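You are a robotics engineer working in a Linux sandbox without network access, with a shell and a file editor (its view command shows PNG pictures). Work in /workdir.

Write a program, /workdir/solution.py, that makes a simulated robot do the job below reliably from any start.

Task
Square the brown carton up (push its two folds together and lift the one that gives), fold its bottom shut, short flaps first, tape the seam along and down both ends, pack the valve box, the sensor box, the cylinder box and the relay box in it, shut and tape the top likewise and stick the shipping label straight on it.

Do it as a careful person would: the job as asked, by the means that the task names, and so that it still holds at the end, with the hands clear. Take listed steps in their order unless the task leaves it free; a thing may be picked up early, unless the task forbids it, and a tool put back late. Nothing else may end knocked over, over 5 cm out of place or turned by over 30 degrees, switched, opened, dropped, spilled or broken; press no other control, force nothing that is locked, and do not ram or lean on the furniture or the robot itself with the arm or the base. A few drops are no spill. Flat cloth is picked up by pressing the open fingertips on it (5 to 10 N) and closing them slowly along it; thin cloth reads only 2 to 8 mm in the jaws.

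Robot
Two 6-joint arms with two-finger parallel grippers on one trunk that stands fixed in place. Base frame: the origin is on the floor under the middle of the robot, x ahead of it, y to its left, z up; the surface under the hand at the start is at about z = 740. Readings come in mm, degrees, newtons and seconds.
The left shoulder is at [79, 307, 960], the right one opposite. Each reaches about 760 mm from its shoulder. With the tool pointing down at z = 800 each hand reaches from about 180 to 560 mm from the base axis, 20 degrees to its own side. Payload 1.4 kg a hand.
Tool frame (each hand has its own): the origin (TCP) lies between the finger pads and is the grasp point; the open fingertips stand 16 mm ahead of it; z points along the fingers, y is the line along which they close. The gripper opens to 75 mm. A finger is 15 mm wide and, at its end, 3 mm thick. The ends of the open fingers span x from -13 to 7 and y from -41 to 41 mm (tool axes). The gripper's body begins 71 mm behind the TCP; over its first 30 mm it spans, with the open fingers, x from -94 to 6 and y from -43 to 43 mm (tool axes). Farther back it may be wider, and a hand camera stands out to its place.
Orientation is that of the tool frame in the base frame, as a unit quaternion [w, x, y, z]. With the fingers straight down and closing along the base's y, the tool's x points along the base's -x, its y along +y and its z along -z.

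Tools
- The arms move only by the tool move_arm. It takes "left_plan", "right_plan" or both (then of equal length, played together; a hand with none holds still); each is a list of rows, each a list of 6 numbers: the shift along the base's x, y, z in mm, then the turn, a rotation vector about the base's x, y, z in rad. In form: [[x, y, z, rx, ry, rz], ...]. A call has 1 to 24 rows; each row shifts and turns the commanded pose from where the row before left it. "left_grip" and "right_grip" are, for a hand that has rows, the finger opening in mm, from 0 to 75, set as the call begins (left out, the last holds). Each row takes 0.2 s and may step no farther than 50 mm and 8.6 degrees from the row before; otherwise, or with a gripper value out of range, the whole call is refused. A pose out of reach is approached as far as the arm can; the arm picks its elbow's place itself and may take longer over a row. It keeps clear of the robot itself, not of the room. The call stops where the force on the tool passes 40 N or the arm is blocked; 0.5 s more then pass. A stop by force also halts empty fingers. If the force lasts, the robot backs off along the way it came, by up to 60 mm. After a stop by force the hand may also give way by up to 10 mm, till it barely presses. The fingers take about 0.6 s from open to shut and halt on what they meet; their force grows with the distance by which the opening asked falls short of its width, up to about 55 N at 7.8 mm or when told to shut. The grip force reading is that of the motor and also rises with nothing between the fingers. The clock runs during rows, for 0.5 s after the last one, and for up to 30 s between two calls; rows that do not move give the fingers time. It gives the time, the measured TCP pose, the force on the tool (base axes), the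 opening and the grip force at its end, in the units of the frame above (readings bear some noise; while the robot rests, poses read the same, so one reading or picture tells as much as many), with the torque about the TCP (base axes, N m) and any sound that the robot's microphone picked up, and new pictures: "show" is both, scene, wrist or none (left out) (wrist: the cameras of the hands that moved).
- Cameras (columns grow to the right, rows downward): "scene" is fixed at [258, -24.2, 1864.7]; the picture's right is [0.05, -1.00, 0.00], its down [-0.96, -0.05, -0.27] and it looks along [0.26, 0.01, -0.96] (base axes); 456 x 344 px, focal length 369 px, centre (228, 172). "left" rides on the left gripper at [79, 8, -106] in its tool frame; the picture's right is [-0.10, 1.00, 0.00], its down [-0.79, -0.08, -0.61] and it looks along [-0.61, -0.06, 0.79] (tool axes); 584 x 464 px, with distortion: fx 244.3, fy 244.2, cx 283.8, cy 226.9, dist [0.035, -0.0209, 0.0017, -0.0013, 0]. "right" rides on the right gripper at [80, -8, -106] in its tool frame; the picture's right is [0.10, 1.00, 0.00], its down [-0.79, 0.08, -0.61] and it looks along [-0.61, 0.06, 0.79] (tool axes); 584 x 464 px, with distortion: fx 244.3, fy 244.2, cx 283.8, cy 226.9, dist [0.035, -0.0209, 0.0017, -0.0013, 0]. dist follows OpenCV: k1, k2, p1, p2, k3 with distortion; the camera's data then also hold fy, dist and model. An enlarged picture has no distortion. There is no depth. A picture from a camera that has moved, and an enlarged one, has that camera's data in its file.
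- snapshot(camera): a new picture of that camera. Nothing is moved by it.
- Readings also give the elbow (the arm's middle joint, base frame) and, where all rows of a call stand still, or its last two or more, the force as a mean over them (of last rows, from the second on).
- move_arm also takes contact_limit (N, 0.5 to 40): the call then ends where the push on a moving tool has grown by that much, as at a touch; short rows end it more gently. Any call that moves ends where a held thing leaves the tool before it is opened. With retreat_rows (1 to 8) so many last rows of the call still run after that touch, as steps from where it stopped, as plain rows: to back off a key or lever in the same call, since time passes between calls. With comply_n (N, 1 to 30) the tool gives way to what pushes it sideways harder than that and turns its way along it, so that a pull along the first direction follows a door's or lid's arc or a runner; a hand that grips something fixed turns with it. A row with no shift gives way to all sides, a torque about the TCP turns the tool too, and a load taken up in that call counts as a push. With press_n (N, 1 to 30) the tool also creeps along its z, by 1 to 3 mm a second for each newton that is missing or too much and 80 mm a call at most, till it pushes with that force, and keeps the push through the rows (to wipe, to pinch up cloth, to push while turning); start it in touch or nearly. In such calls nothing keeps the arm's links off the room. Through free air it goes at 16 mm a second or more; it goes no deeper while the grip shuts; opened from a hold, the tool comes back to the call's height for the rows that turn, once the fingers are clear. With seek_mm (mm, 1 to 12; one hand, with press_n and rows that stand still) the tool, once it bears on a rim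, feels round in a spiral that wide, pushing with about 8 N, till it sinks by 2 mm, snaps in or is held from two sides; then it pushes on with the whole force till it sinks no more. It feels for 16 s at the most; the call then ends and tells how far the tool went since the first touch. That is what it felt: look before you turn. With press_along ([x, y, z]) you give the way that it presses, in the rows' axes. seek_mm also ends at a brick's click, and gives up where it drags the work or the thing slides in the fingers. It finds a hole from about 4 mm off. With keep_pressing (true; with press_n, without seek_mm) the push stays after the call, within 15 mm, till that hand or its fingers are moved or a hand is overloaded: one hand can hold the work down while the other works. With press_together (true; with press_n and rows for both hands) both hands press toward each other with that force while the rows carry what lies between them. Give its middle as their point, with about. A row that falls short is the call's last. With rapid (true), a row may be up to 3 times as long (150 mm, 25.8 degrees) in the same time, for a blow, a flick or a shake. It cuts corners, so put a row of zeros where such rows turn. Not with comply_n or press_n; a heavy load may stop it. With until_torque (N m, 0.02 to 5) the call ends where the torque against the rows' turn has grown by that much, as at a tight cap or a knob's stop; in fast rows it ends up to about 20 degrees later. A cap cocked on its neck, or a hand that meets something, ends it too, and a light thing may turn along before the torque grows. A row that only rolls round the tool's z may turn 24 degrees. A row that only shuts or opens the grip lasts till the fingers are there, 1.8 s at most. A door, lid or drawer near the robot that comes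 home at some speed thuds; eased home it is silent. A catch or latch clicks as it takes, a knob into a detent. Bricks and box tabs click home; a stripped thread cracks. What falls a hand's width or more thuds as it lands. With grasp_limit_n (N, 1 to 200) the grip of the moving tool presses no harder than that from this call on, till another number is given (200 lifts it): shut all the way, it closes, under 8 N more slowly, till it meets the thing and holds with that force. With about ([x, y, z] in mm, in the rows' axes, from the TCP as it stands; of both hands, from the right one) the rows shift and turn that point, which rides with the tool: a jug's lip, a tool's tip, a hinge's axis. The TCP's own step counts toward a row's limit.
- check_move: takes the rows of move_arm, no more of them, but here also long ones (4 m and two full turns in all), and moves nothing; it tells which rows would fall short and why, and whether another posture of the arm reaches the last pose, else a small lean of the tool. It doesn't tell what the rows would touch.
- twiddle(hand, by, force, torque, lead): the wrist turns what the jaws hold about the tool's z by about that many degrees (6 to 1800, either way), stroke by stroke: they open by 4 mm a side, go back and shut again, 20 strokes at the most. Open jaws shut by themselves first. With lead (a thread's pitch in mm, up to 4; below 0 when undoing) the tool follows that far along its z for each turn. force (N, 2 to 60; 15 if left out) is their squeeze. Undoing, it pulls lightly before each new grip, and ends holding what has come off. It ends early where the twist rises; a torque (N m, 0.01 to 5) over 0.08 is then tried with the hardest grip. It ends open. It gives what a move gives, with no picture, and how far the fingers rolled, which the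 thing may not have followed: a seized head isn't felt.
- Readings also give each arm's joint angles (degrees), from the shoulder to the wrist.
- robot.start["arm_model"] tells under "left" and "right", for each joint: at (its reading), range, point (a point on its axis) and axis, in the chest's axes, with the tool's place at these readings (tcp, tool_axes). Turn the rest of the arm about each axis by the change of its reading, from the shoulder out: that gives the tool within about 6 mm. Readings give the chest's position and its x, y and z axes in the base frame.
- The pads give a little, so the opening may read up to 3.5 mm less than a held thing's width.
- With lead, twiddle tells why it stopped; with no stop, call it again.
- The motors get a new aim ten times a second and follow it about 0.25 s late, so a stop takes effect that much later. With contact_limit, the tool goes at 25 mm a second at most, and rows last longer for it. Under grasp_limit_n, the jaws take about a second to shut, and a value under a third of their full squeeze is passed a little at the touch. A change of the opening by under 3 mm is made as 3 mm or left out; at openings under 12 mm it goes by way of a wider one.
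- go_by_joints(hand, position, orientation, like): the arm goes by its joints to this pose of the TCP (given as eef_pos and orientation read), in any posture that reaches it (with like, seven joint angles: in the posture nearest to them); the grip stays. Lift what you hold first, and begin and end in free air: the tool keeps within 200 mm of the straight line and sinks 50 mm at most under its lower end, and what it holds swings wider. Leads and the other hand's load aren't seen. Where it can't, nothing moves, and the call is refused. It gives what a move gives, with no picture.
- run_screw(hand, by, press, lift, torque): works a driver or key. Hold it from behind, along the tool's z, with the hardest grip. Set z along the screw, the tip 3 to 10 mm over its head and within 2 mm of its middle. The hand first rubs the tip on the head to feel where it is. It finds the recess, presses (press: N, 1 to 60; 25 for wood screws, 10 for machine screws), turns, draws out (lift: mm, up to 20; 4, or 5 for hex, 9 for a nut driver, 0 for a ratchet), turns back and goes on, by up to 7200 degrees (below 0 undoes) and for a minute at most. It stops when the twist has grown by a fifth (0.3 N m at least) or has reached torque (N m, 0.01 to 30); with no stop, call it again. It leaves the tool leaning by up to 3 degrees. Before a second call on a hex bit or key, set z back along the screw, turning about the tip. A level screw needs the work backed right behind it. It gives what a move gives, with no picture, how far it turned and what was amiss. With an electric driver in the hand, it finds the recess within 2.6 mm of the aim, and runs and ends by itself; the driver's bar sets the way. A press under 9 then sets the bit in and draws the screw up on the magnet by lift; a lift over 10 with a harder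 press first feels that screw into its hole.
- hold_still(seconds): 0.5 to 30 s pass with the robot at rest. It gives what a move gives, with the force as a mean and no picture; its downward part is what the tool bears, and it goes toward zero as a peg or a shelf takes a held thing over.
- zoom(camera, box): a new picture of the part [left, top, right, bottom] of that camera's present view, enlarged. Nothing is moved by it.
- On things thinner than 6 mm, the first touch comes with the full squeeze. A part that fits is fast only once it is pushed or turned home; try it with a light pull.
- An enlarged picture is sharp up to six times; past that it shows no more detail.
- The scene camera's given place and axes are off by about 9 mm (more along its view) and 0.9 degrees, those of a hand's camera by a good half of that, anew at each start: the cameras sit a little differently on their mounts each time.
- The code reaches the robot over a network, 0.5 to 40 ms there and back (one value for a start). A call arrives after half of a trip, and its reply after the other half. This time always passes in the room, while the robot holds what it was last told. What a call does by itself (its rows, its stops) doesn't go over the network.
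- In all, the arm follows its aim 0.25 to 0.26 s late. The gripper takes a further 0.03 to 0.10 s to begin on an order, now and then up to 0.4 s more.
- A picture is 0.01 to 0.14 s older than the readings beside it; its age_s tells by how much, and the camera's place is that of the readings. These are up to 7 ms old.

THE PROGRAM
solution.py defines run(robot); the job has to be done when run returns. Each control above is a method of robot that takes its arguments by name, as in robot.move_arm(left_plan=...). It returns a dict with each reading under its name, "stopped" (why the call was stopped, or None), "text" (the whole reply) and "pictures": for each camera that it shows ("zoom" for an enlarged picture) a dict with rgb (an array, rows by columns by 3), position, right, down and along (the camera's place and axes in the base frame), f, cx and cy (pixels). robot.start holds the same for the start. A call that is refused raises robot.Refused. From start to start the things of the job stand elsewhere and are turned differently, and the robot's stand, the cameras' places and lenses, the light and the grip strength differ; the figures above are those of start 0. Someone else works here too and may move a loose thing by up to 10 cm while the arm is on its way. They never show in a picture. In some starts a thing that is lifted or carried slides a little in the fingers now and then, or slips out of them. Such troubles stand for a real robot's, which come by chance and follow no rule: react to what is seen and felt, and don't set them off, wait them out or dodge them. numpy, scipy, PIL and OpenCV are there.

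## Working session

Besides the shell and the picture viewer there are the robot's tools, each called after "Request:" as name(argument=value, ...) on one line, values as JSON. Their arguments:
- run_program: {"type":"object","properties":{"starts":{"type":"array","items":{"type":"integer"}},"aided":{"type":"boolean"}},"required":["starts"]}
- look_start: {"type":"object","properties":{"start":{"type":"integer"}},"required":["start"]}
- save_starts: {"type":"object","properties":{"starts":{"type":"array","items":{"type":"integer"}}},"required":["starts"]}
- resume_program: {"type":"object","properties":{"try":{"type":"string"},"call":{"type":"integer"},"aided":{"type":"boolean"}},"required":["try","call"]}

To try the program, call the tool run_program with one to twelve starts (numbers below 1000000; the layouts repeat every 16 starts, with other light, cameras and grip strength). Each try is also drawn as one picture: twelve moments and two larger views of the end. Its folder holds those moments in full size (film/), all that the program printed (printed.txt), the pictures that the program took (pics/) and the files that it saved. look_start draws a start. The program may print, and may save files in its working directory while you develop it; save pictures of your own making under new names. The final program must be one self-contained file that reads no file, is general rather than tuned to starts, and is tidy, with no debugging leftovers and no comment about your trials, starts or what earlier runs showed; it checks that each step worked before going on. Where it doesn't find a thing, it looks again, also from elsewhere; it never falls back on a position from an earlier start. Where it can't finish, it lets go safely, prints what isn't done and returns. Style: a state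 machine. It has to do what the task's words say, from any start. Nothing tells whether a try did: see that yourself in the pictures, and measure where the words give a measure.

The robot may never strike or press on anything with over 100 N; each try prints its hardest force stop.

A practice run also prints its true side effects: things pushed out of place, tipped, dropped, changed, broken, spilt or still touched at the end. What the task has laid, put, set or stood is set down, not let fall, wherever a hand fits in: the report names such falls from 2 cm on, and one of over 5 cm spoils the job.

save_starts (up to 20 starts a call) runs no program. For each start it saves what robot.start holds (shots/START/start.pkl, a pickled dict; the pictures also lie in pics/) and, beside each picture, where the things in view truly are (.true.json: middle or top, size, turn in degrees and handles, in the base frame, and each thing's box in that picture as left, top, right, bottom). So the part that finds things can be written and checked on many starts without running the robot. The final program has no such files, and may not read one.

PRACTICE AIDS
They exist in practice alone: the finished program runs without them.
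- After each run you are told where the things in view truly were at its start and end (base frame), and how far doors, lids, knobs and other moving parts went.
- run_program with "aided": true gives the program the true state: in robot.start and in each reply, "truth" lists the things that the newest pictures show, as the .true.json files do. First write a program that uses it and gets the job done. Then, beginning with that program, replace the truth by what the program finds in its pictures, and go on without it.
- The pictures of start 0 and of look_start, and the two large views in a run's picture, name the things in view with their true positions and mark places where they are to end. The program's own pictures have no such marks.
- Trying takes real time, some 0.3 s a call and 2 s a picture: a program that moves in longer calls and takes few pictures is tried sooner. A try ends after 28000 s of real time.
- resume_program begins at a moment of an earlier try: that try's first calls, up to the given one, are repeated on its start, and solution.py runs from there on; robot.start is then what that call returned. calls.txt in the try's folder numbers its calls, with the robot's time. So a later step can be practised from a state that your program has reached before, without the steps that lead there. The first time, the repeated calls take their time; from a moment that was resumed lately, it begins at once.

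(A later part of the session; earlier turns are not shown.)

```bash
cd /workdir && cat src/e_strokes.py
```

```text
from d_room import *
# ---------------------------------------------------------------- strokes
# Most are given in a work frame: x along the carton to its left end, y toward the robot, z up.

ALONG, NEAR = AHEAD, LEFTWARD
END = HALF_LENGTH + BOARD
FLOOR = 2.5 * BOARD - 2 * HALF_HEIGHT
SHUT = {"left": 0, "right": 0}


def choices(*axes):
    """Every mix of the axes' values, led by a cost that grows with the place of each value in its axis."""
    return [(3.0 * sum(k for k, _ in mix), *(value for _, value in mix)) for mix in itertools.product(*map(enumerate, axes))]


def in_step(moments):
    return {hand: [moment[hand] for moment in moments] for hand in moments[0]}


def piece(ways, first, last=None):
    return {hand: way[first:last] for hand, way in ways.items()}


def pointing(lean, azimuth):
    """The direction that leans from straight down toward that azimuth."""
    return toward(-UP, toward(ALONG, NEAR, azimuth), lean)


def touching(p, into, z, x, newtons=0.0):
    """The shut fingertips pressing at p on a face."""
    R = frame(ZERO, z, x)[:3, :3]
    bulge = 8.5 * abs(R[:, 0] @ into) + 3 * abs(R[:, 1] @ into)
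    return Push(pose(p - bulge * into, R) @ pose(vec(1.5, 0, 0) - TIP), newtons * into)


def looking(hand, T):
    return Stroke("look from elsewhere", T, choices(), lambda: {hand: [pose()]}, {hand: 75})


# ---- taking, setting down and dragging; a grip is the tool's pose in the thing's frame

def grips(thing):
    leans = choices(thing.holds(), (0, 15, -15, 28, -28, 40, -38, 48))
    return [(cost, frame(hold, toward(-UP, -x, lean), x=x)) for cost, hold, lean in leans for x in (AHEAD, -AHEAD)]


def taking(thing, offers, spare=26.0):
    """Down on a thing with one of the (cost, hand, grip) offered; if the jaws come askew, they turn it as they shut."""
    def make(hand, grip, skew, cant):
        T = turned(grip, rad(vec(cant, 0, skew)), grip[:3, 3])
        return {hand: [shifted(T, 45 * UP - 20 * T[:3, 2]), shifted(T, 25 * UP), T, shifted(T, 45 * UP)]}
    options = [(cost + 0.5 * abs(skew) + 1.5 * abs(cant), hand, grip, skew, cant)
               for cost, hand, grip in offers for skew in (0, 8, -8, 16, -16, 24, -24) for cant in (0, 12, -12)]
    return Stroke(f"take the {thing.name}", thing.T, options, make, dict.fromkeys(SIDE, min(thing.width + spare, 75)), touch=(thing.name, "table"))


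def setting_down(thing, hand, grip, spots):
    def make(spot):
        return {hand: [shifted(spot @ grip, 45 * UP), shifted(spot @ grip, -2 * UP), shifted(spot @ grip, 55 * UP)]}
    return Stroke(f"set the {thing.name} down", pose(), spots, make, {hand: thing.width + 18}, ("table",), (thing.name,))


def dragging(tool, moves, newtons, drag):
    """Fingers that come down, press, and take along through these moves what lies under them."""
    way = [move @ tool for move in moves]
    pulls = [drag * level(b[:3, 3] - a[:3, 3] + 1e-3) for a, b in zip([tool] + way, way)]
    return ([shifted(tool, 35 * UP), tool, Push(tool, -newtons * UP)] + [Push(T, pull - newtons * UP) for T, pull in zip(way, pulls)]
            + [Push(way[-1], -newtons * UP), way[-1], shifted(way[-1], 45 * UP)])


def sliding(carton, goal):
    """Two fingers can turn the flat carton only while it moves, so they go in loops where the straight way is too short."""
    loops = max(round((8 * deg(norm(turn_between(carton.T, goal))) - norm(goal[:3, 3] - carton.p)) / 100 + 0.3), 0)
    moves = [shifted(blend(carton.T, goal, t), bool(loops) * 17 * min(1, 6 * (1 - t)) * toward(AHEAD, LEFTWARD, 360 * loops * t)) @ inv(carton.T)
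             for t in fractions(4 + 8 * loops)]

    def make(hand, offset, lean, azimuth):
        x = toward(AHEAD, LEFTWARD, azimuth)
        return {hand: dragging(touching(apply(carton.T, vec(offset, 6, 0)), -UP, toward(-UP, -x, lean), x).pose, moves, 8, 4)}
    options = [(*o, azimuth) for o in choices(("right", "left"), (0, 40), (0, 15, -15, 28)) for azimuth in range(0, 360, 30)]
    return Stroke("slide the flat carton", pose(), options, make, dict.fromkeys(SIDE, 75), touch=("carton", "table"))


# ---- squaring up, standing and turning the carton

BESIDE, OVERBENT = 14.0, 134.0
AT_GOAL, LETTING_BACK = -7, -4  # the moments of squaring with which its last two parts begin


def on_fold(hand, p, lean, away, force=ZERO):
    """The foremost corner of the shut fingertips at p, facing the other hand."""
    inward = -SIDE[hand] * ALONG
    corner = vec(7, -3 * SIDE[hand], 16)
    T = frame(p, rx(-rad(away)) @ toward(-UP, inward, lean), x=rx(-rad(away)) @ (NEAR + 0.2 * inward))
    return Push(T @ pose(-corner), force, corner)


def squaring(carton, goal):
    """Down beside the folds, against them and round to square; then along to the goal and far past square, since it springs back.

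    Until the right wall is steep, a fingertip would slide down it, so the side of the finger bears on its upper edge.
    """
    drift = inv(carton.fold()) @ goal

    def make(left_lean, left_away, right_lean, right_away):
        def moment(degrees, newtons, out=0.0, up=0.0):
            lifted = np.interp(degrees, (70, 95), (0, 1))
            leans = np.interp(degrees, (95, 130), (left_lean, 62)), np.interp(degrees, (10, 82, 112, 135, 160), (0, right_lean, 45, 45, 20))
            left = vec(15 * lifted * np.tan(rad(degrees - 90)), 0, BOARD + 15 * lifted)
            edge = vec(-2 * HALF_LENGTH - BOARD * np.sin(rad(degrees)), 0, BOARD) + 2 * HALF_WIDTH * toward(-ALONG, UP, degrees)
            right = edge + np.interp(degrees, (16, 70), (4, 14)) * toward(-UP, ALONG, min(leans[1], 90 - degrees))
            force = newtons * unit(left - right)
            down = 5 * (1 - lifted) if newtons else 0
            return {"left": on_fold("left", left + vec(out, 0, up), leans[0], left_away, vec(-force[0], 0, -down)),
                    "right": on_fold("right", right + vec(-out, 0, up), leans[1], right_away, force)}
        first = max(carton.squareness, 2)
        arc = [m for m in ((3, 23), (6, 28), (10, 26), (16, 18), (25, 11), (40, 6), (58, 4), (70, 4), (82, 4), (95, 4)) if m[0] > first]
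        here = in_step([moment(*m) for m in ((first, 0, BESIDE, 30), (first, 0, BESIDE), (first, 4), *arc)])
        there = in_step([moment(*m) for m in ((100, 4), (116, 4), (OVERBENT, 6), (116, 1), (100, 0), (90, 0, 20), (90, 0, 35, 30))])
        return {h: here[h] + placed(drift, there[h]) for h in SIDE}
    options = choices((38, 28), (12, 26, 38), (4, 12), (8, 22))
    return Stroke("square the carton", carton.fold(), options, make, SHUT, ("table",), ("carton",))


def standing(carton, spot):
    """The left hand pinches the uppermost bottom flap and stands the carton on its top flaps."""
    def make(dip, skew, along):
        a = carton.angles[0]
        edge = HALF_WIDTH * vec(-np.cos(a), np.sin(a), 0) + vec(along, BOARD + 1, 18 - HINGE["back"] - FLAP)
        pinch = frame(edge, toward(UP, -AHEAD, skew), x=AHEAD + UP)
        dipped = turned(pinch, rad(dip) * AHEAD, edge)
        flight = carton.flight(spot)[1:]
        return {"left": [carton.T @ shifted(dipped, -50 * rx(rad(dip)) @ UP), carton.T @ dipped,
                         *(T @ pinch for T in flight), flight[-1] @ shifted(pinch, -30 * UP - 35 * pinch[:3, 2])]}
    options = choices((5, 0, 10, 15), (45, 55, 35, 62), (15, 35))
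    return Stroke("stand the carton up", pose(), options, make, {"left": 44}, ignore=("carton",))


def carrying(carton, spot, roll):
    """Both hands press on the end walls and take the carton to the spot, rolling it on by that many quarters."""
    middle = pose(carton.p, rz(carton.yaw))
    moves = [T @ inv(carton.T) @ middle for T in carton.flight(spot, roll)]

    def way(hand, near, lean, slope):
        inward = -SIDE[hand] * ALONG
        corner = vec(-11 if hand == "left" else 7, 0, 16)
        T = frame(near * NEAR - END * inward, toward(inward, toward(-NEAR, -UP, slope), lean), x=-SIDE[hand] * inward) @ pose(-corner)
        off, press = shifted(T, -24 * inward), Push(T, 7 * inward, corner)
        spin = np.linspace(0, rad(36) * roll * (hand == "right"), len(moves))
        frames = [move @ pose(R=rx(-angle)) for move, angle in zip(moves, spin)]
        return placed(middle, [off, T, press]) + [placed(W, [press])[0] for W in frames] + placed(frames[-1], [T, off])

    def make(near, *aims):
        return {"left": way("left", near, *aims[:2]), "right": way("right", near, *aims[2:])}
    options = choices((0,) if roll else (0, 25, 45), (28, 35, 39), (45, 60, 30), (52, 60, 68, 75), (30, 15, 45))
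    return Stroke("carry the carton", pose(), options, make, {"left": 50, "right": 0}, ignore=("carton",))


# ---- flaps

LEAD = 16.0  # by how many degrees the finger's goal runs ahead of the flap; steps are (that angle, the push)
YIELDING = (48, 60, 85), (1, 0.85, 0.72)  # a crease resists less once it has broken
HARDEST_FINISH = {SHORT: 6.5, LONG: 9.0}  # past shut, a push on a short flap draws the carton off the hand that backs it
TO_THE_FLAP = [(-22, 0), (-3, 0)]
FOLDING = [(30, 6), (60, 6), (90, 6)]
OFF_THE_FLAP = [(80, 0), (55, 0), (35, 0), (22, 0, 22)]


def hinge_of(pair, hand):
    """The middle of the hinge on that hand's side, and the way out from there."""
    out, half = (SIDE[hand] * ALONG, HALF_LENGTH) if pair == SHORT else (-SIDE[hand] * NEAR, HALF_WIDTH)
    return (half + BOARD / 2) * out + (HINGE[pair[0]] - HALF_HEIGHT) * UP, out


def folding(carton, pair, hands, steps=TO_THE_FLAP + FOLDING + OFF_THE_FLAP):
    """These hands fold the flaps on their sides in turn, while the other hand backs the carton: as high as it can, lest that tip."""
    def make(left_lean, azimuth, right_lean, turn):
        def aims(degrees):
            if pair == LONG:
                return {"left": (pointing(left_lean, azimuth), ALONG), "right": (pointing(right_lean, -70), toward(ALONG, NEAR, turn))}
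            steeper = 0.14 * max(degrees, 0)
            return {"left": (pointing(left_lean - steeper, azimuth), -toward(ALONG, NEAR, azimuth)),
                    "right": (pointing(right_lean - steeper, 0) - turn * NEAR, NEAR)}

        def on_card(hand, degrees, lever, away=0.0):
            hinge, out = hinge_of(pair, hand)
            face = toward(out, UP, degrees)
            slant = -22 * ALONG * ((pair, hand) == (LONG, "left"))  # this finger lies along the card, and touches behind its tip
            return touching(hinge + slant + lever * toward(UP, -out, degrees) + (BOARD / 2 + away) * face, -face, *aims(degrees)[hand]).pose

        def moment(hand, degrees, newtons, clear=0.0):
            other, out, high = OTHER[hand], hinge_of(pair, hand)[1], (pair, hand) == (LONG, "left")
            force = -newtons * toward(out, UP, degrees - (np.interp(degrees, (46, 60, 85), (11, 5, 6)) if high else 6))
            back = (min(degrees, newtons), 40) if high else (0, -12, max(-3 - degrees, clear))
            return {hand: Push(on_card(hand, degrees, np.interp(degrees, (30, 80), (65, 56)) + clear), force),
                    other: Push(on_card(other, *back), max(force @ (0.3 * UP - out), 0) * out)}
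        return in_step([moment(hand, *step) for hand in hands for step in steps])
    options = (choices((55, 62, 48), (180, 190, 170), (45, 37, 31), (0.5, 0.35, 0.7, 0.9)) if pair == SHORT
               else choices((52, 44), (171, 160, 178, 150), (40, 48, 32), (110, 130, 90)))
    folded = tuple(f"carton {carton.wall_at(pair, hand)}" for hand in hands)
    others = [("card", T, half) for name, T, half in carton.blocks() if not name.startswith(folded)]
    return Stroke("fold the flaps", carton.lid(), options, make, SHUT, ("card",), ("carton",), blocks=others)


def creasing(carton, wall, goal=None):
    """Down over a folded short flap and its wall with open jaws, out to the wall, along with the carton to its goal and up again."""
    drift = pose() if goal is None else inv(carton.lid()) @ goal.lid()

    def make(lean, across):
        way = [fingertips(vec(s * SIDE[wall], across, z), pointing(lean, -90), x=NEAR) for s, z in ((100, 48), (100, 0), (103, -42), (109, -42))]
        return {"right": way + placed(drift, [*way[:0:-1], shifted(way[0], -12 * UP)])}
    return Stroke("crease a short flap", carton.lid(), choices((0, 8, 16), (32, 24)), make, {"right": 66}, ignore=("carton",))


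def holding_shut(carton):
    """The left hand's open fingers shut both long flaps and hold them."""
    def make(lean):
        return {"left": [Push(touching(vec(62, 0, z), -UP, pointing(lean, 180), ALONG).pose, force)
                         for z, force in ((72, ZERO), (32, -6 * UP), (0, vec(-3.5, 0, -15.5)))]}
    return Stroke("hold the flaps shut", carton.lid(), choices((45, 53, 37)), make, {"left": 60}, ignore=("carton",))


# ---- tape: moments are (along, height, the handle's slope, push along, push up) of the roller's axis

BY_WALL = END + ROLLER_RADIUS
UP_AND_OVER = [(-BY_WALL - 25, -58, 95), (-BY_WALL, -58, 95, 5, 0), (-BY_WALL, -14, 95, 5, 0), (-BY_WALL, 2, 93, 2.5, 1), (-END - 6, 26, 90),
               (-END + 17, 26, 90), (-END + 17, ROLLER_RADIUS, 90, 0.5, -2), (-END + 20, ROLLER_RADIUS, 90, 0.5, -7)]
TO_THE_MIDDLE = [(along, ROLLER_RADIUS, slope, 0, -7) for along, slope in ((-70, 88), (-42, 86), (-18, 85))]
LEAN_FORWARD = [(along, ROLLER_RADIUS, 36, 0, -7) for along in (0, 25)]
ON_TO_THE_END = [(along, ROLLER_RADIUS, 36, 0, -7) for along in (32, 60, 88, 103)]
OVER_THE_EDGE = [(END - 6, ROLLER_RADIUS, 36), (BY_WALL, 13, 36), (BY_WALL + 7, 8, 36), (BY_WALL + 7, -5, 36)]
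DOWN_THE_END = [(BY_WALL, -8, 36, -3, -1), (BY_WALL, -12, 36, -6, -1), (BY_WALL, -66, 36, -6, 0)]
CUT = [(BY_WALL, -65, 58, -4.5, 0)]
AWAY = [(BY_WALL + 10, -63, 58), (BY_WALL + 45, -50, 55)]
OFF = [(BY_WALL + 70, 45, 50)]
GUN_SHAPE = Gun().balls()


def taping_grips(gun):
    return [(cost, "right", frame(gun.holds()[0], toward(-UP, AHEAD, lean), x=AHEAD)) for cost, lean in choices((15, 25))]


def taping(carton, grasp, moments):
    """The roller along the seam; grasp is the gun in the tool frame."""
    def gun_at(s, z, slope, along=0.0, up=0.0):
        gun = frame(vec(s, 0, z), NEAR, x=-toward(ALONG, UP, slope)) @ pose(-ROLLER)
        return Push(gun @ inv(grasp), vec(along, 0, up), apply(grasp, ROLLER))

    def make():
        return {"right": [gun_at(*moment) for moment in moments]}
    return Stroke("tape the seam", carton.lid(), choices(), make, {}, ignore=("carton", "tape gun"), load=moved_balls(grasp, GUN_SHAPE))


def steadying(carton, grasp):
    """The left hand bears on the far flap while the gun goes down the end."""
    def make(along, lean, azimuth, roll):
        z = pointing(lean, azimuth)
        tool = touching(vec(along, -56, 0), -UP, z, rot(rad(roll) * z) @ UP).pose
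        return {"left": [shifted(tool, 30 * UP), tool, Push(tool, vec(2.5, 0, -14.3))]}
    options = choices((40, 55, 70, 85), (62, 50, 70), (130, 140), (25, 5, 45))
    gun = taping(carton, grasp, ON_TO_THE_END + OVER_THE_EDGE + DOWN_THE_END + CUT + AWAY).swept()
    return Stroke("steady the carton", carton.lid(), options, make, {"left": 30}, ignore=("carton",), rest=(gun,))


def viewing_end(carton, hand):
    """This hand hangs beside the end wall on its side, with its camera facing that wall."""
    def make(lean, near, turn, height):
        return {hand: [frame(vec(SIDE[hand] * (END + 80), near, height), pointing(lean, -90), x=toward(SIDE[hand] * ALONG, NEAR, turn))]}
    return Stroke("look at an end", carton.lid(), choices((20, 0, 35), (60, 20, 100), (38, 55, 20), (-15, 15)), make, {hand: 75})


# ---- packing

class Berth(NamedTuple):
    """Where a box goes in the lid's frame: it comes down at the first place across and is slid through the others."""
    along: float
    across: tuple
    floor: float = FLOOR


# The hand cannot reach the floor by the near wall, so the sensor box shoves the valve box there.
BERTHS = {"valve box": Berth(0, (12, 19)), "sensor box": Berth(0, (-42, 9, -48)),
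          "cylinder box": Berth(-15, (-3,)), "relay box": Berth(0, (-40, -47), FLOOR + BOXES["sensor box"][3])}
HAND_FITS = -6.0  # where the TCP lies along the carton when the hand and its camera are midway between the short flaps


def packing_grips(box):
    grip = frame(box.hold(HAND_FITS - BERTHS[box.name].along), -UP, x=AHEAD)
    return [(0, "right", pose(R=rz(turn)) @ grip) for turn in (0, np.pi)]


def reaching_in(across):
    """The way to point at that place on the floor, with the palm clear of the far wall and the wrist of the far flap."""
    return pointing(np.interp(across, (-48, -20, 19), (15, 8, 5)), -90)


def packing(carton, box):
    berth, middle = BERTHS[box.name], box.grasp[:3, 3]
    along = np.clip(berth.along - middle[0], HAND_FITS - 4, HAND_FITS + 4)

    def at(across, lift):
        z = reaching_in(across)
        return frame(vec(along, across, berth.floor + box.half[2] - box.half[1] * z[1] + lift), z, x=ALONG) @ pose(-middle[2] * UP)

    def make(lean):
        over, inside = (frame(vec(along, across, z), pointing(lean + 4, -90), x=ALONG) for across, z in ((0, FLAP + 45), (berth.across[0] / 2, 10)))
        down = at(berth.across[-1], 1)
        return {"right": [over, inside, at(berth.across[0], 38), *(at(across, 8) for across in berth.across), down, down @ pose(-35 * UP), inside, over]}
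    return Stroke(f"pack the {box.name}", carton.lid(), choices((0, 8)), make, {}, ignore=("carton", "table", *BOXES))


def in_the_sweep(box, wall):
    """How far a packed box reaches into the way that this wall's short flap takes when it is creased."""
    T = box.stowed
    depth = HINGE[wall] - HALF_HEIGHT - T[2, 3] - box.half[2]
    free = HALF_LENGTH - np.sqrt(max(FLAP ** 2 - depth ** 2, 0))
    return SIDE[wall] * T[0, 3] + np.abs(T[0, :3]) @ box.half - free


def nudging(carton, box, distance):
    """Shut fingers reach in between the short flaps and drag a packed box along."""
    T = box.stowed

    def make():
        tool = fingertips(vec(4 - distance / 2, T[1, 3], T[2, 3] + box.half[2]), pointing(T[1, 3] / 4, 90), x=ALONG)
        way = dragging(tool, [pose(t * distance * ALONG) for t in (0.2, 1)], 6, 3.2)
        clear = pose((tool[2, 3] - FLAP) * UP)
        return {"right": [way[0] @ clear, *way, way[-1] @ clear]}
    return Stroke(f"shift the {box.name}", carton.lid(), choices(), make, {"right": 0}, ignore=("carton",))


# ---- label

LABEL_PLACE = pose(vec(0, 41, 0), rz(np.pi))
LABEL_PINCH = vec(15 - LABEL[0], 0, 0)


def label_grip(dip, skew, roll):
    return frame(LABEL_PINCH, toward(toward(AHEAD, LEFTWARD, skew), -UP, dip), y=roll * UP) @ pose(vec(3, 0, 0) - TIP)


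def peeling(feeder, carton):
    """Jaws over and under the label's free end, then up and away; the last pose only shows that it can be laid."""
    label = feeder.T @ feeder.offered()

    def make(dip, skew, roll):
        T = label_grip(dip, skew, roll)
        back = -level(T[:3, 2])
        laid = inv(label) @ carton.lid() @ LABEL_PLACE @ shifted(T, 30 * UP)
        return {"left": [shifted(T, 42 * back), T, shifted(T, 5 * back + 15 * UP), shifted(T, 25 * back + 70 * UP), laid]}
    options = choices((15, 20, 10, 25), (0, -15, -30, 15, -45, 30, -55), (1, -1))
    return Stroke("peel the label", label, options, make, {"left": 30}, touch=("feeder",))


def dab(along, height, aim, newtons=0):
    lean, azimuth, roll = aim
    return touching(vec(along, LABEL_PLACE[1, 3], height), -UP, pointing(lean, azimuth), toward(ALONG, NEAR, roll), newtons)


def labelling(carton, label):
    """The left hand lays the label, the right one presses its far end and the left slides out."""
    droop = Rotation.align_vectors([UP], [label.T[:3, 2]])[0].as_rotvec()
    laid = LABEL_PLACE @ inv(turned(label.T, droop, apply(label.T, LABEL_PINCH))) @ label.T @ inv(label.grasp)

    def make(*aim):
        left = [shifted(laid, vec(s, 0, z)) for s, z in ((-3, 55), (-3, 30), (0, 7), (0, 7), (0, 7), (30, 9))]
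        return {"left": left, "right": [dab(s, z, aim) for s, z in ((-115, 45), (-100, 40), (-32, 25), (-32, 0))] + [dab(-32, 0, aim, 7)] * 2}
    return Stroke("lay the label", carton.lid(), choices((25, 35, 15), (-60, -30, -90), (135, 90, 180)), make, {"right": 0}, ignore=("carton",))


def dabbing(carton, aim):
    """The right hand's way from there, pressing the rest of the label down."""
    dabs = [dab(s, z, aim, newtons) for s in (-5, 20, 42) for z, newtons in ((15, 0), (0, 0), (0, 7), (15, 0))]
    return placed(carton.lid(), [dab(-32, 15, aim), *dabs, dab(30, 50, aim)])
```

```bash
cd /workdir && cat src/c_things.py
```

```text
from b_arms import *
# ---------------------------------------------------------------- the things

HALF_LENGTH, HALF_WIDTH, HALF_HEIGHT, BOARD, FLAP = 110.0, 75.0, 52.4, 3.4, 76.2
HINGE = {"left": 47.2, "right": 47.2, "front": 50.6, "back": 50.6}
TOP, BOTTOM = 1, -1
SHORT, LONG = ("left", "right"), ("front", "back")
SPRUNG = {SHORT: 58.0, LONG: 48.0}  # the angle to which a folded flap springs back
FLAPS = list(itertools.product(HINGE, (TOP, BOTTOM)))
BOXES = {"valve box": ("blue", 85, 45, 36), "sensor box": ("yellow", 80, 36, 28),
         "cylinder box": ("white", 125, 34, 32), "relay box": ("green", 50, 40, 34)}
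ROLLER, ROLLER_RADIUS = vec(141, -50, 0), 12.5
LABEL = vec(52, 32, 0.2)
CHEST = ("chest", pose(vec(0, 0, 680)), vec(155, 450, 200))
MAST = ("mast", pose(vec(-45, 0, 1200)), vec(45, 45, 320))


class Part(NamedTuple):
    """A block, or a drum round its z."""
    name: str
    colour: str
    pose: np.ndarray
    half: np.ndarray
    drum: bool = False


class Thing:
    """What is known of a thing: its pose, the angles of its moving parts and, in a hand, its pose in the tool frame."""
    name, balance, height = "", ZERO, 0.0
    range_x, grain, turns = (180, 820), 8.0, range(-180, 180, 8)  # where and how finely it is searched for
    stands_out_to, hollow = np.inf, 0.0
    swivel, flop = 8.0, 1.0  # by how many degrees it may turn between the fingers, and bend across them

    def __init__(self):
        self.T, self.angles = None, np.zeros(0)
        self.hand, self.grasp = None, None
        self.dropped, self.perch = False, 0.0  # the height of what it has fallen on
        self.home, self.borrowed = None, False

    @property
    def p(self):
        return self.T[:3, 3]

    @property
    def yaw(self):
        return heading(self.T[:3, 0])

    @property
    def at_home(self):
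        return self.home is not None and span(self.T, self.home, 40, 25) < 1

    @property
    def place(self):
        """Where it is put back if it is taken now."""
        return self.home if self.at_home else self.T

    def at(self, T):
        twin = copy.copy(self)
        twin.T, twin.angles = T, self.angles.copy()
        return twin

    def become(self, twin):
        vars(self).update(vars(twin))

    def bent(self, changes):
        twin = self.at(self.T)
        twin.angles += changes
        return twin

    def play(self):
        """How far its angles may be from what is believed."""
        return self.angles

    def shapes(self):
        """How it may look by now, each led by a cost."""
        return [(0, self)]

    def slipped(self):
        """How else it may sit in the fingers by now, each led by a cost."""
        for shift, notches in itertools.product((ZERO, 14 * UP, 14 * AHEAD, -14 * AHEAD), range(-2, 3)):
            twin = self.at(self.T)
            twin.grasp = turned(shifted(self.grasp, shift), notches * rad(self.swivel) * LEFTWARD, TIP)
            yield 0.01 * abs(notches), twin

    def at_rest(self):
        """Its pose, set level on the table; of one not yet found, across the middle of the table."""
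        xy, yaw = ((450, -100), np.pi / 2) if self.T is None else (self.p[:2], self.yaw)
        return pose(vec(*xy, TABLE + self.perch + self.height), rz(yaw))

    def parts(self):
        raise NotImplementedError

    def blocks(self):
        return [(f"{self.name} {part.name}", self.T @ part.pose, part.half) for part in self.parts()]

    def balls(self):
        """Its shape in its own frame, as balls (x, y, z, radius)."""
        found = []
        for part in self.parts():
            radius = max(part.half.min(), 12)
            rows = [np.linspace(-1, 1, len(fractions(h / radius - 0.2))) * max(h - radius, 0) for h in part.half]
            found += [[*p, 1.15 * radius] for p in apply(part.pose, list(itertools.product(*rows)))]
        return np.array(found)


class Carton(Thing):
    """x runs to the left wall, y to the back wall, z to the top; the angles are the walls' and then the flaps'."""
    name, grain, turns, hollow = "carton", 12.0, range(-90, 90, 5), 55.0

    def __init__(self):
        super().__init__()
        self.angles, self.pushed, self.taped = rad([2.0] + [0.0] * len(FLAPS)), False, frozenset()

    @property
    def squareness(self):
        return deg(self.angles[0])

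    @property
    def quarters(self):
        """How it is rolled: 0 upright, 1 on its front wall, 2 bottom up, 3 on its back wall."""
        return round(np.arctan2(self.T[2, 1], self.T[2, 2]) / (np.pi / 2)) % 4

    @property
    def upper(self):
        return BOTTOM if self.quarters == 2 else TOP

    def wall_at(self, pair, hand):
        """The wall of this pair that is on that hand's side; the far one counts as the left hand's."""
        return pair[(hand == "right") != (pair == LONG and self.upper == BOTTOM)]

    def flap(self, wall, end):
        return deg(self.angles[1 + FLAPS.index((wall, end))])

    def set_flaps(self, walls, end, degrees):
        self.angles[[1 + FLAPS.index((wall, end)) for wall in walls]] = rad(degrees)

    def parts(self):
        c, s = np.cos(self.angles[0]), np.sin(self.angles[0])
        walls = {"left": (HALF_LENGTH * AHEAD, vec(s, c, 0), HALF_WIDTH), "right": (-HALF_LENGTH * AHEAD, vec(-s, -c, 0), HALF_WIDTH),
                 "front": (HALF_WIDTH * vec(c, -s, 0), -LEFTWARD, HALF_LENGTH), "back": (HALF_WIDTH * vec(-c, s, 0), LEFTWARD, HALF_LENGTH)}
        parts = []
        for wall, (middle, out, half) in walls.items():
            plate = pose(middle + out * BOARD / 2, np.column_stack([cross(UP, out), UP, out]))
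            parts.append(Part(f"{wall} wall", "brown", plate, vec(half, HINGE[wall], BOARD / 2)))
            for end in (TOP, BOTTOM):
                R = rx(-end * rad(self.flap(wall, end)))
                swung = pose(end * (HINGE[wall] * LEFTWARD + FLAP / 2 * R[:, 1]), R)
                parts.append(Part(f"{wall} flap {end}", "brown", plate @ swung, vec(half - 3, FLAP / 2, BOARD / 2)))
        return parts

    def bent(self, changes):
        twin = self.opened(self.squareness + deg(changes[0]))
        twin.angles[1:] += changes[1:]
        return twin

    def play(self):
        if self.squareness < 4:
            return rad([0.2] + [0.5] * len(FLAPS))
        loose = [end == self.upper and end not in self.taped for _, end in FLAPS]
        return rad([2 if self.taped else 10] + [3 if self.flap(*flap) < 20 else 7 if free else 0.2 for flap, free in zip(FLAPS, loose)])

    def shapes(self):
        if self.quarters == 1 and self.flap("left", BOTTOM) < 30:
            return [(0, self.opened(degrees)) for degrees in (2, 14, 30, 45, 60, 75, 90) if self.pushed or degrees == 2]
        sprung = self.at(self.T)
        sprung.set_flaps(LONG, self.upper, min(self.flap("front", self.upper), SPRUNG[LONG]))
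        sprung.taped -= {self.upper}
        tipped = [(0.08, self.at(self.resting(self.p, self.yaw, self.quarters + roll))) for roll in (-1, 1) if self.flap("left", TOP) < 30]
        return [(0, self), (0.02, sprung), *tipped]

    def at_rest(self):
        T = super().at_rest()
        return self.resting(T[:3, 3], heading(T[:3, 0]), 1 if self.T is None else self.quarters)

    def resting(self, xy, yaw, quarters, lift=0.0):
        """Its pose there, so rolled, with its lowest edge that far over the table."""
        roll = quarters * np.pi / 2
        depth = max(HALF_HEIGHT * np.cos(roll), -(HINGE["front"] + FLAP) * np.cos(roll))
        depth += (HALF_WIDTH * np.sin(self.angles[0]) + BOARD) * abs(np.sin(roll))
        return pose(vec(xy[0], xy[1], TABLE + depth + lift), rz(yaw) @ rx(roll))

    def flight(self, spot, roll=1):
        """Its poses from here to the spot, rolling on by that many quarters."""
        swing = wrap(heading(spot[:3, 0]) - self.yaw)
        steps = [(t, 14 * roll) for t in np.linspace(0, 1, 7)] + [(1, -4)]
        return [self.resting(self.p + t * (spot[:3, 3] - self.p), self.yaw + t * swing, self.quarters + t * roll, lift) for t, lift in steps]

    def opened(self, degrees):
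        """The carton on the same front wall, with its short walls raised so far."""
        def front(angle):
            return HALF_WIDTH * vec(np.cos(angle), -np.sin(angle), 0)
        twin = self.at(self.T @ pose(front(self.angles[0]) - front(rad(degrees))))
        twin.angles[0] = rad(degrees)
        return twin

    def lid(self):
        """The work frame in the middle of its upper end."""
        return pose(self.p + HALF_HEIGHT * UP, rz(self.yaw))

    def fold(self):
        """The work frame on the table under its left fold, while it lies on its front wall."""
        p = self.p + (HALF_LENGTH + HALF_WIDTH * np.cos(self.angles[0])) * self.T[:3, 0]
        return pose(vec(p[0], p[1], TABLE), rz(self.yaw))


class Box(Thing):
    """Once it is packed, stowed is its pose in the frame of the carton's lid."""
    squeeze, weight, grain, turns, swivel = 25, 0.9, 6.0, range(-90, 90, 10), 22.0

    def __init__(self, name):
        super().__init__()
        self.name, self.colour, self.half = name, BOXES[name][0], vec(*BOXES[name][1:]) / 2
        self.stowed = None

    @property
    def width(self):
        return 2 * self.half[1]

    @property
    def height(self):
        return self.half[2]

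    def parts(self):
        if self.colour == "white":
            return [Part("top", "white", pose(self.half * UP), vec(*self.half[:2], 0.2)), Part("sides", "", pose(), self.half)]
        return [Part("", self.colour, pose(), self.half)]

    def shapes(self):
        """On its base; after a fall also on its side or its end."""
        for cost, order in ((0, [0, 1, 2]), (0.04, [0, 2, 1]), (0.08, [1, 2, 0]))[:3 if self.dropped else 1]:
            twin = self.at(self.T)
            twin.half = np.sort(self.half)[::-1][order]
            yield cost, twin.at(twin.at_rest())

    def hold(self, x):
        return vec(x, 0, max(self.half[2] - 7, 25 - self.half[2]))

    def holds(self):
        """Where the TCP may take it, the best first."""
        return [self.hold(x) for x in (0, -20, 20) if abs(x) < self.half[0] - 15]


class Gun(Thing):
    """x runs from the handle to the roller; it lies with z up."""
    name, squeeze, weight, width, balance = "tape gun", 200, 4.2, 24.0, vec(15, 0, 0)
    height = 29.0

    def parts(self):
        return [Part("roll", "orange", pose(vec(37, 9.5, 0)), vec(53, 53, 24), True),
                Part("hub", "red", pose(vec(37, 9.5, 24)), vec(37, 37, 0.5), True),
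                Part("handle", "red", pose(vec(-89, -17, 0)), vec(63, 10.5, 14.5)),
                Part("roller", "dark", pose(ROLLER), vec(ROLLER_RADIUS, ROLLER_RADIUS, 26), True),
                Part("blade", "", pose(vec(112, -28, 0)), vec(20, 9, 27))]

    def holds(self):
        return [vec(-64, -17, -6), vec(-85, -17, -6)]


class Feeder(Thing):
    """x runs from the label's free end to the back; the angles tell how far the label lies aside (in 100 mm) and askew."""
    name, height = "feeder", 37.4

    def __init__(self):
        super().__init__()
        self.angles, self.loaded = np.zeros(3), True

    def play(self):
        return vec(0.02, 0.04, 0.07)

    def offered(self):
        return pose(vec(100 * self.angles[0] - 31, 100 * self.angles[1], self.height + LABEL[2]), rz(self.angles[2]))

    def parts(self):
        return [Part("label", "white", self.offered(), LABEL)] * self.loaded + [Part("body", "dark", pose(vec(2, 0, 0)), vec(55, 60, self.height))]


class Board(Thing):
    """The picture board that leans at the back of the table; its origin is the middle of its foot, and y points to the robot."""
    name, range_x, grain, turns = "board", (540, 900), 7.0, range(-14, 15, 2)
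    stands_out_to = 90.0
    lean = pose(R=rx(rad(15)))

    def parts(self):
        return [Part("", "white", self.lean @ pose(vec(0, 0, 200)), vec(212, 0.5, 200))]

    def blocks(self):
        return [("board", self.T @ self.lean @ pose(vec(0, -50, 200)), vec(225, 50, 200))]


class Label(Thing):
    """x runs away from its free end."""
    name, weight, width, height, flop = "label", 0.0, 0.0, 2 * HALF_HEIGHT, 6.0

    def parts(self):
        return [Part("", "white", pose(), LABEL)]


class World:
    """The things and the table's near and left edges."""

    def __init__(self):
        self.carton, self.gun, self.feeder, self.label, self.board = Carton(), Gun(), Feeder(), Label(), Board()
        self.boxes = [Box(name) for name in BOXES]
        self.things = [self.carton, self.gun, self.feeder, self.label, *self.boxes]
        self.near, self.left = 0.0, 0.0

    def known(self):
        return [thing for thing in self.things if thing.T is not None]

    def held(self, hand):
        return next((thing for thing in self.things if thing.hand == hand), None)

    def before_board(self, points):
        return self.board.T is None or apply(inv(self.board.T), points)[:, 1] > 10

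    def blocks(self):
        blocks = [("table", pose(vec(700, 0, TABLE - 100)), vec(520, 1500, 100)), CHEST, MAST]
        return blocks + [block for thing in [self.board, *self.things] if thing.T is not None and not thing.hand for block in thing.blocks()]
```

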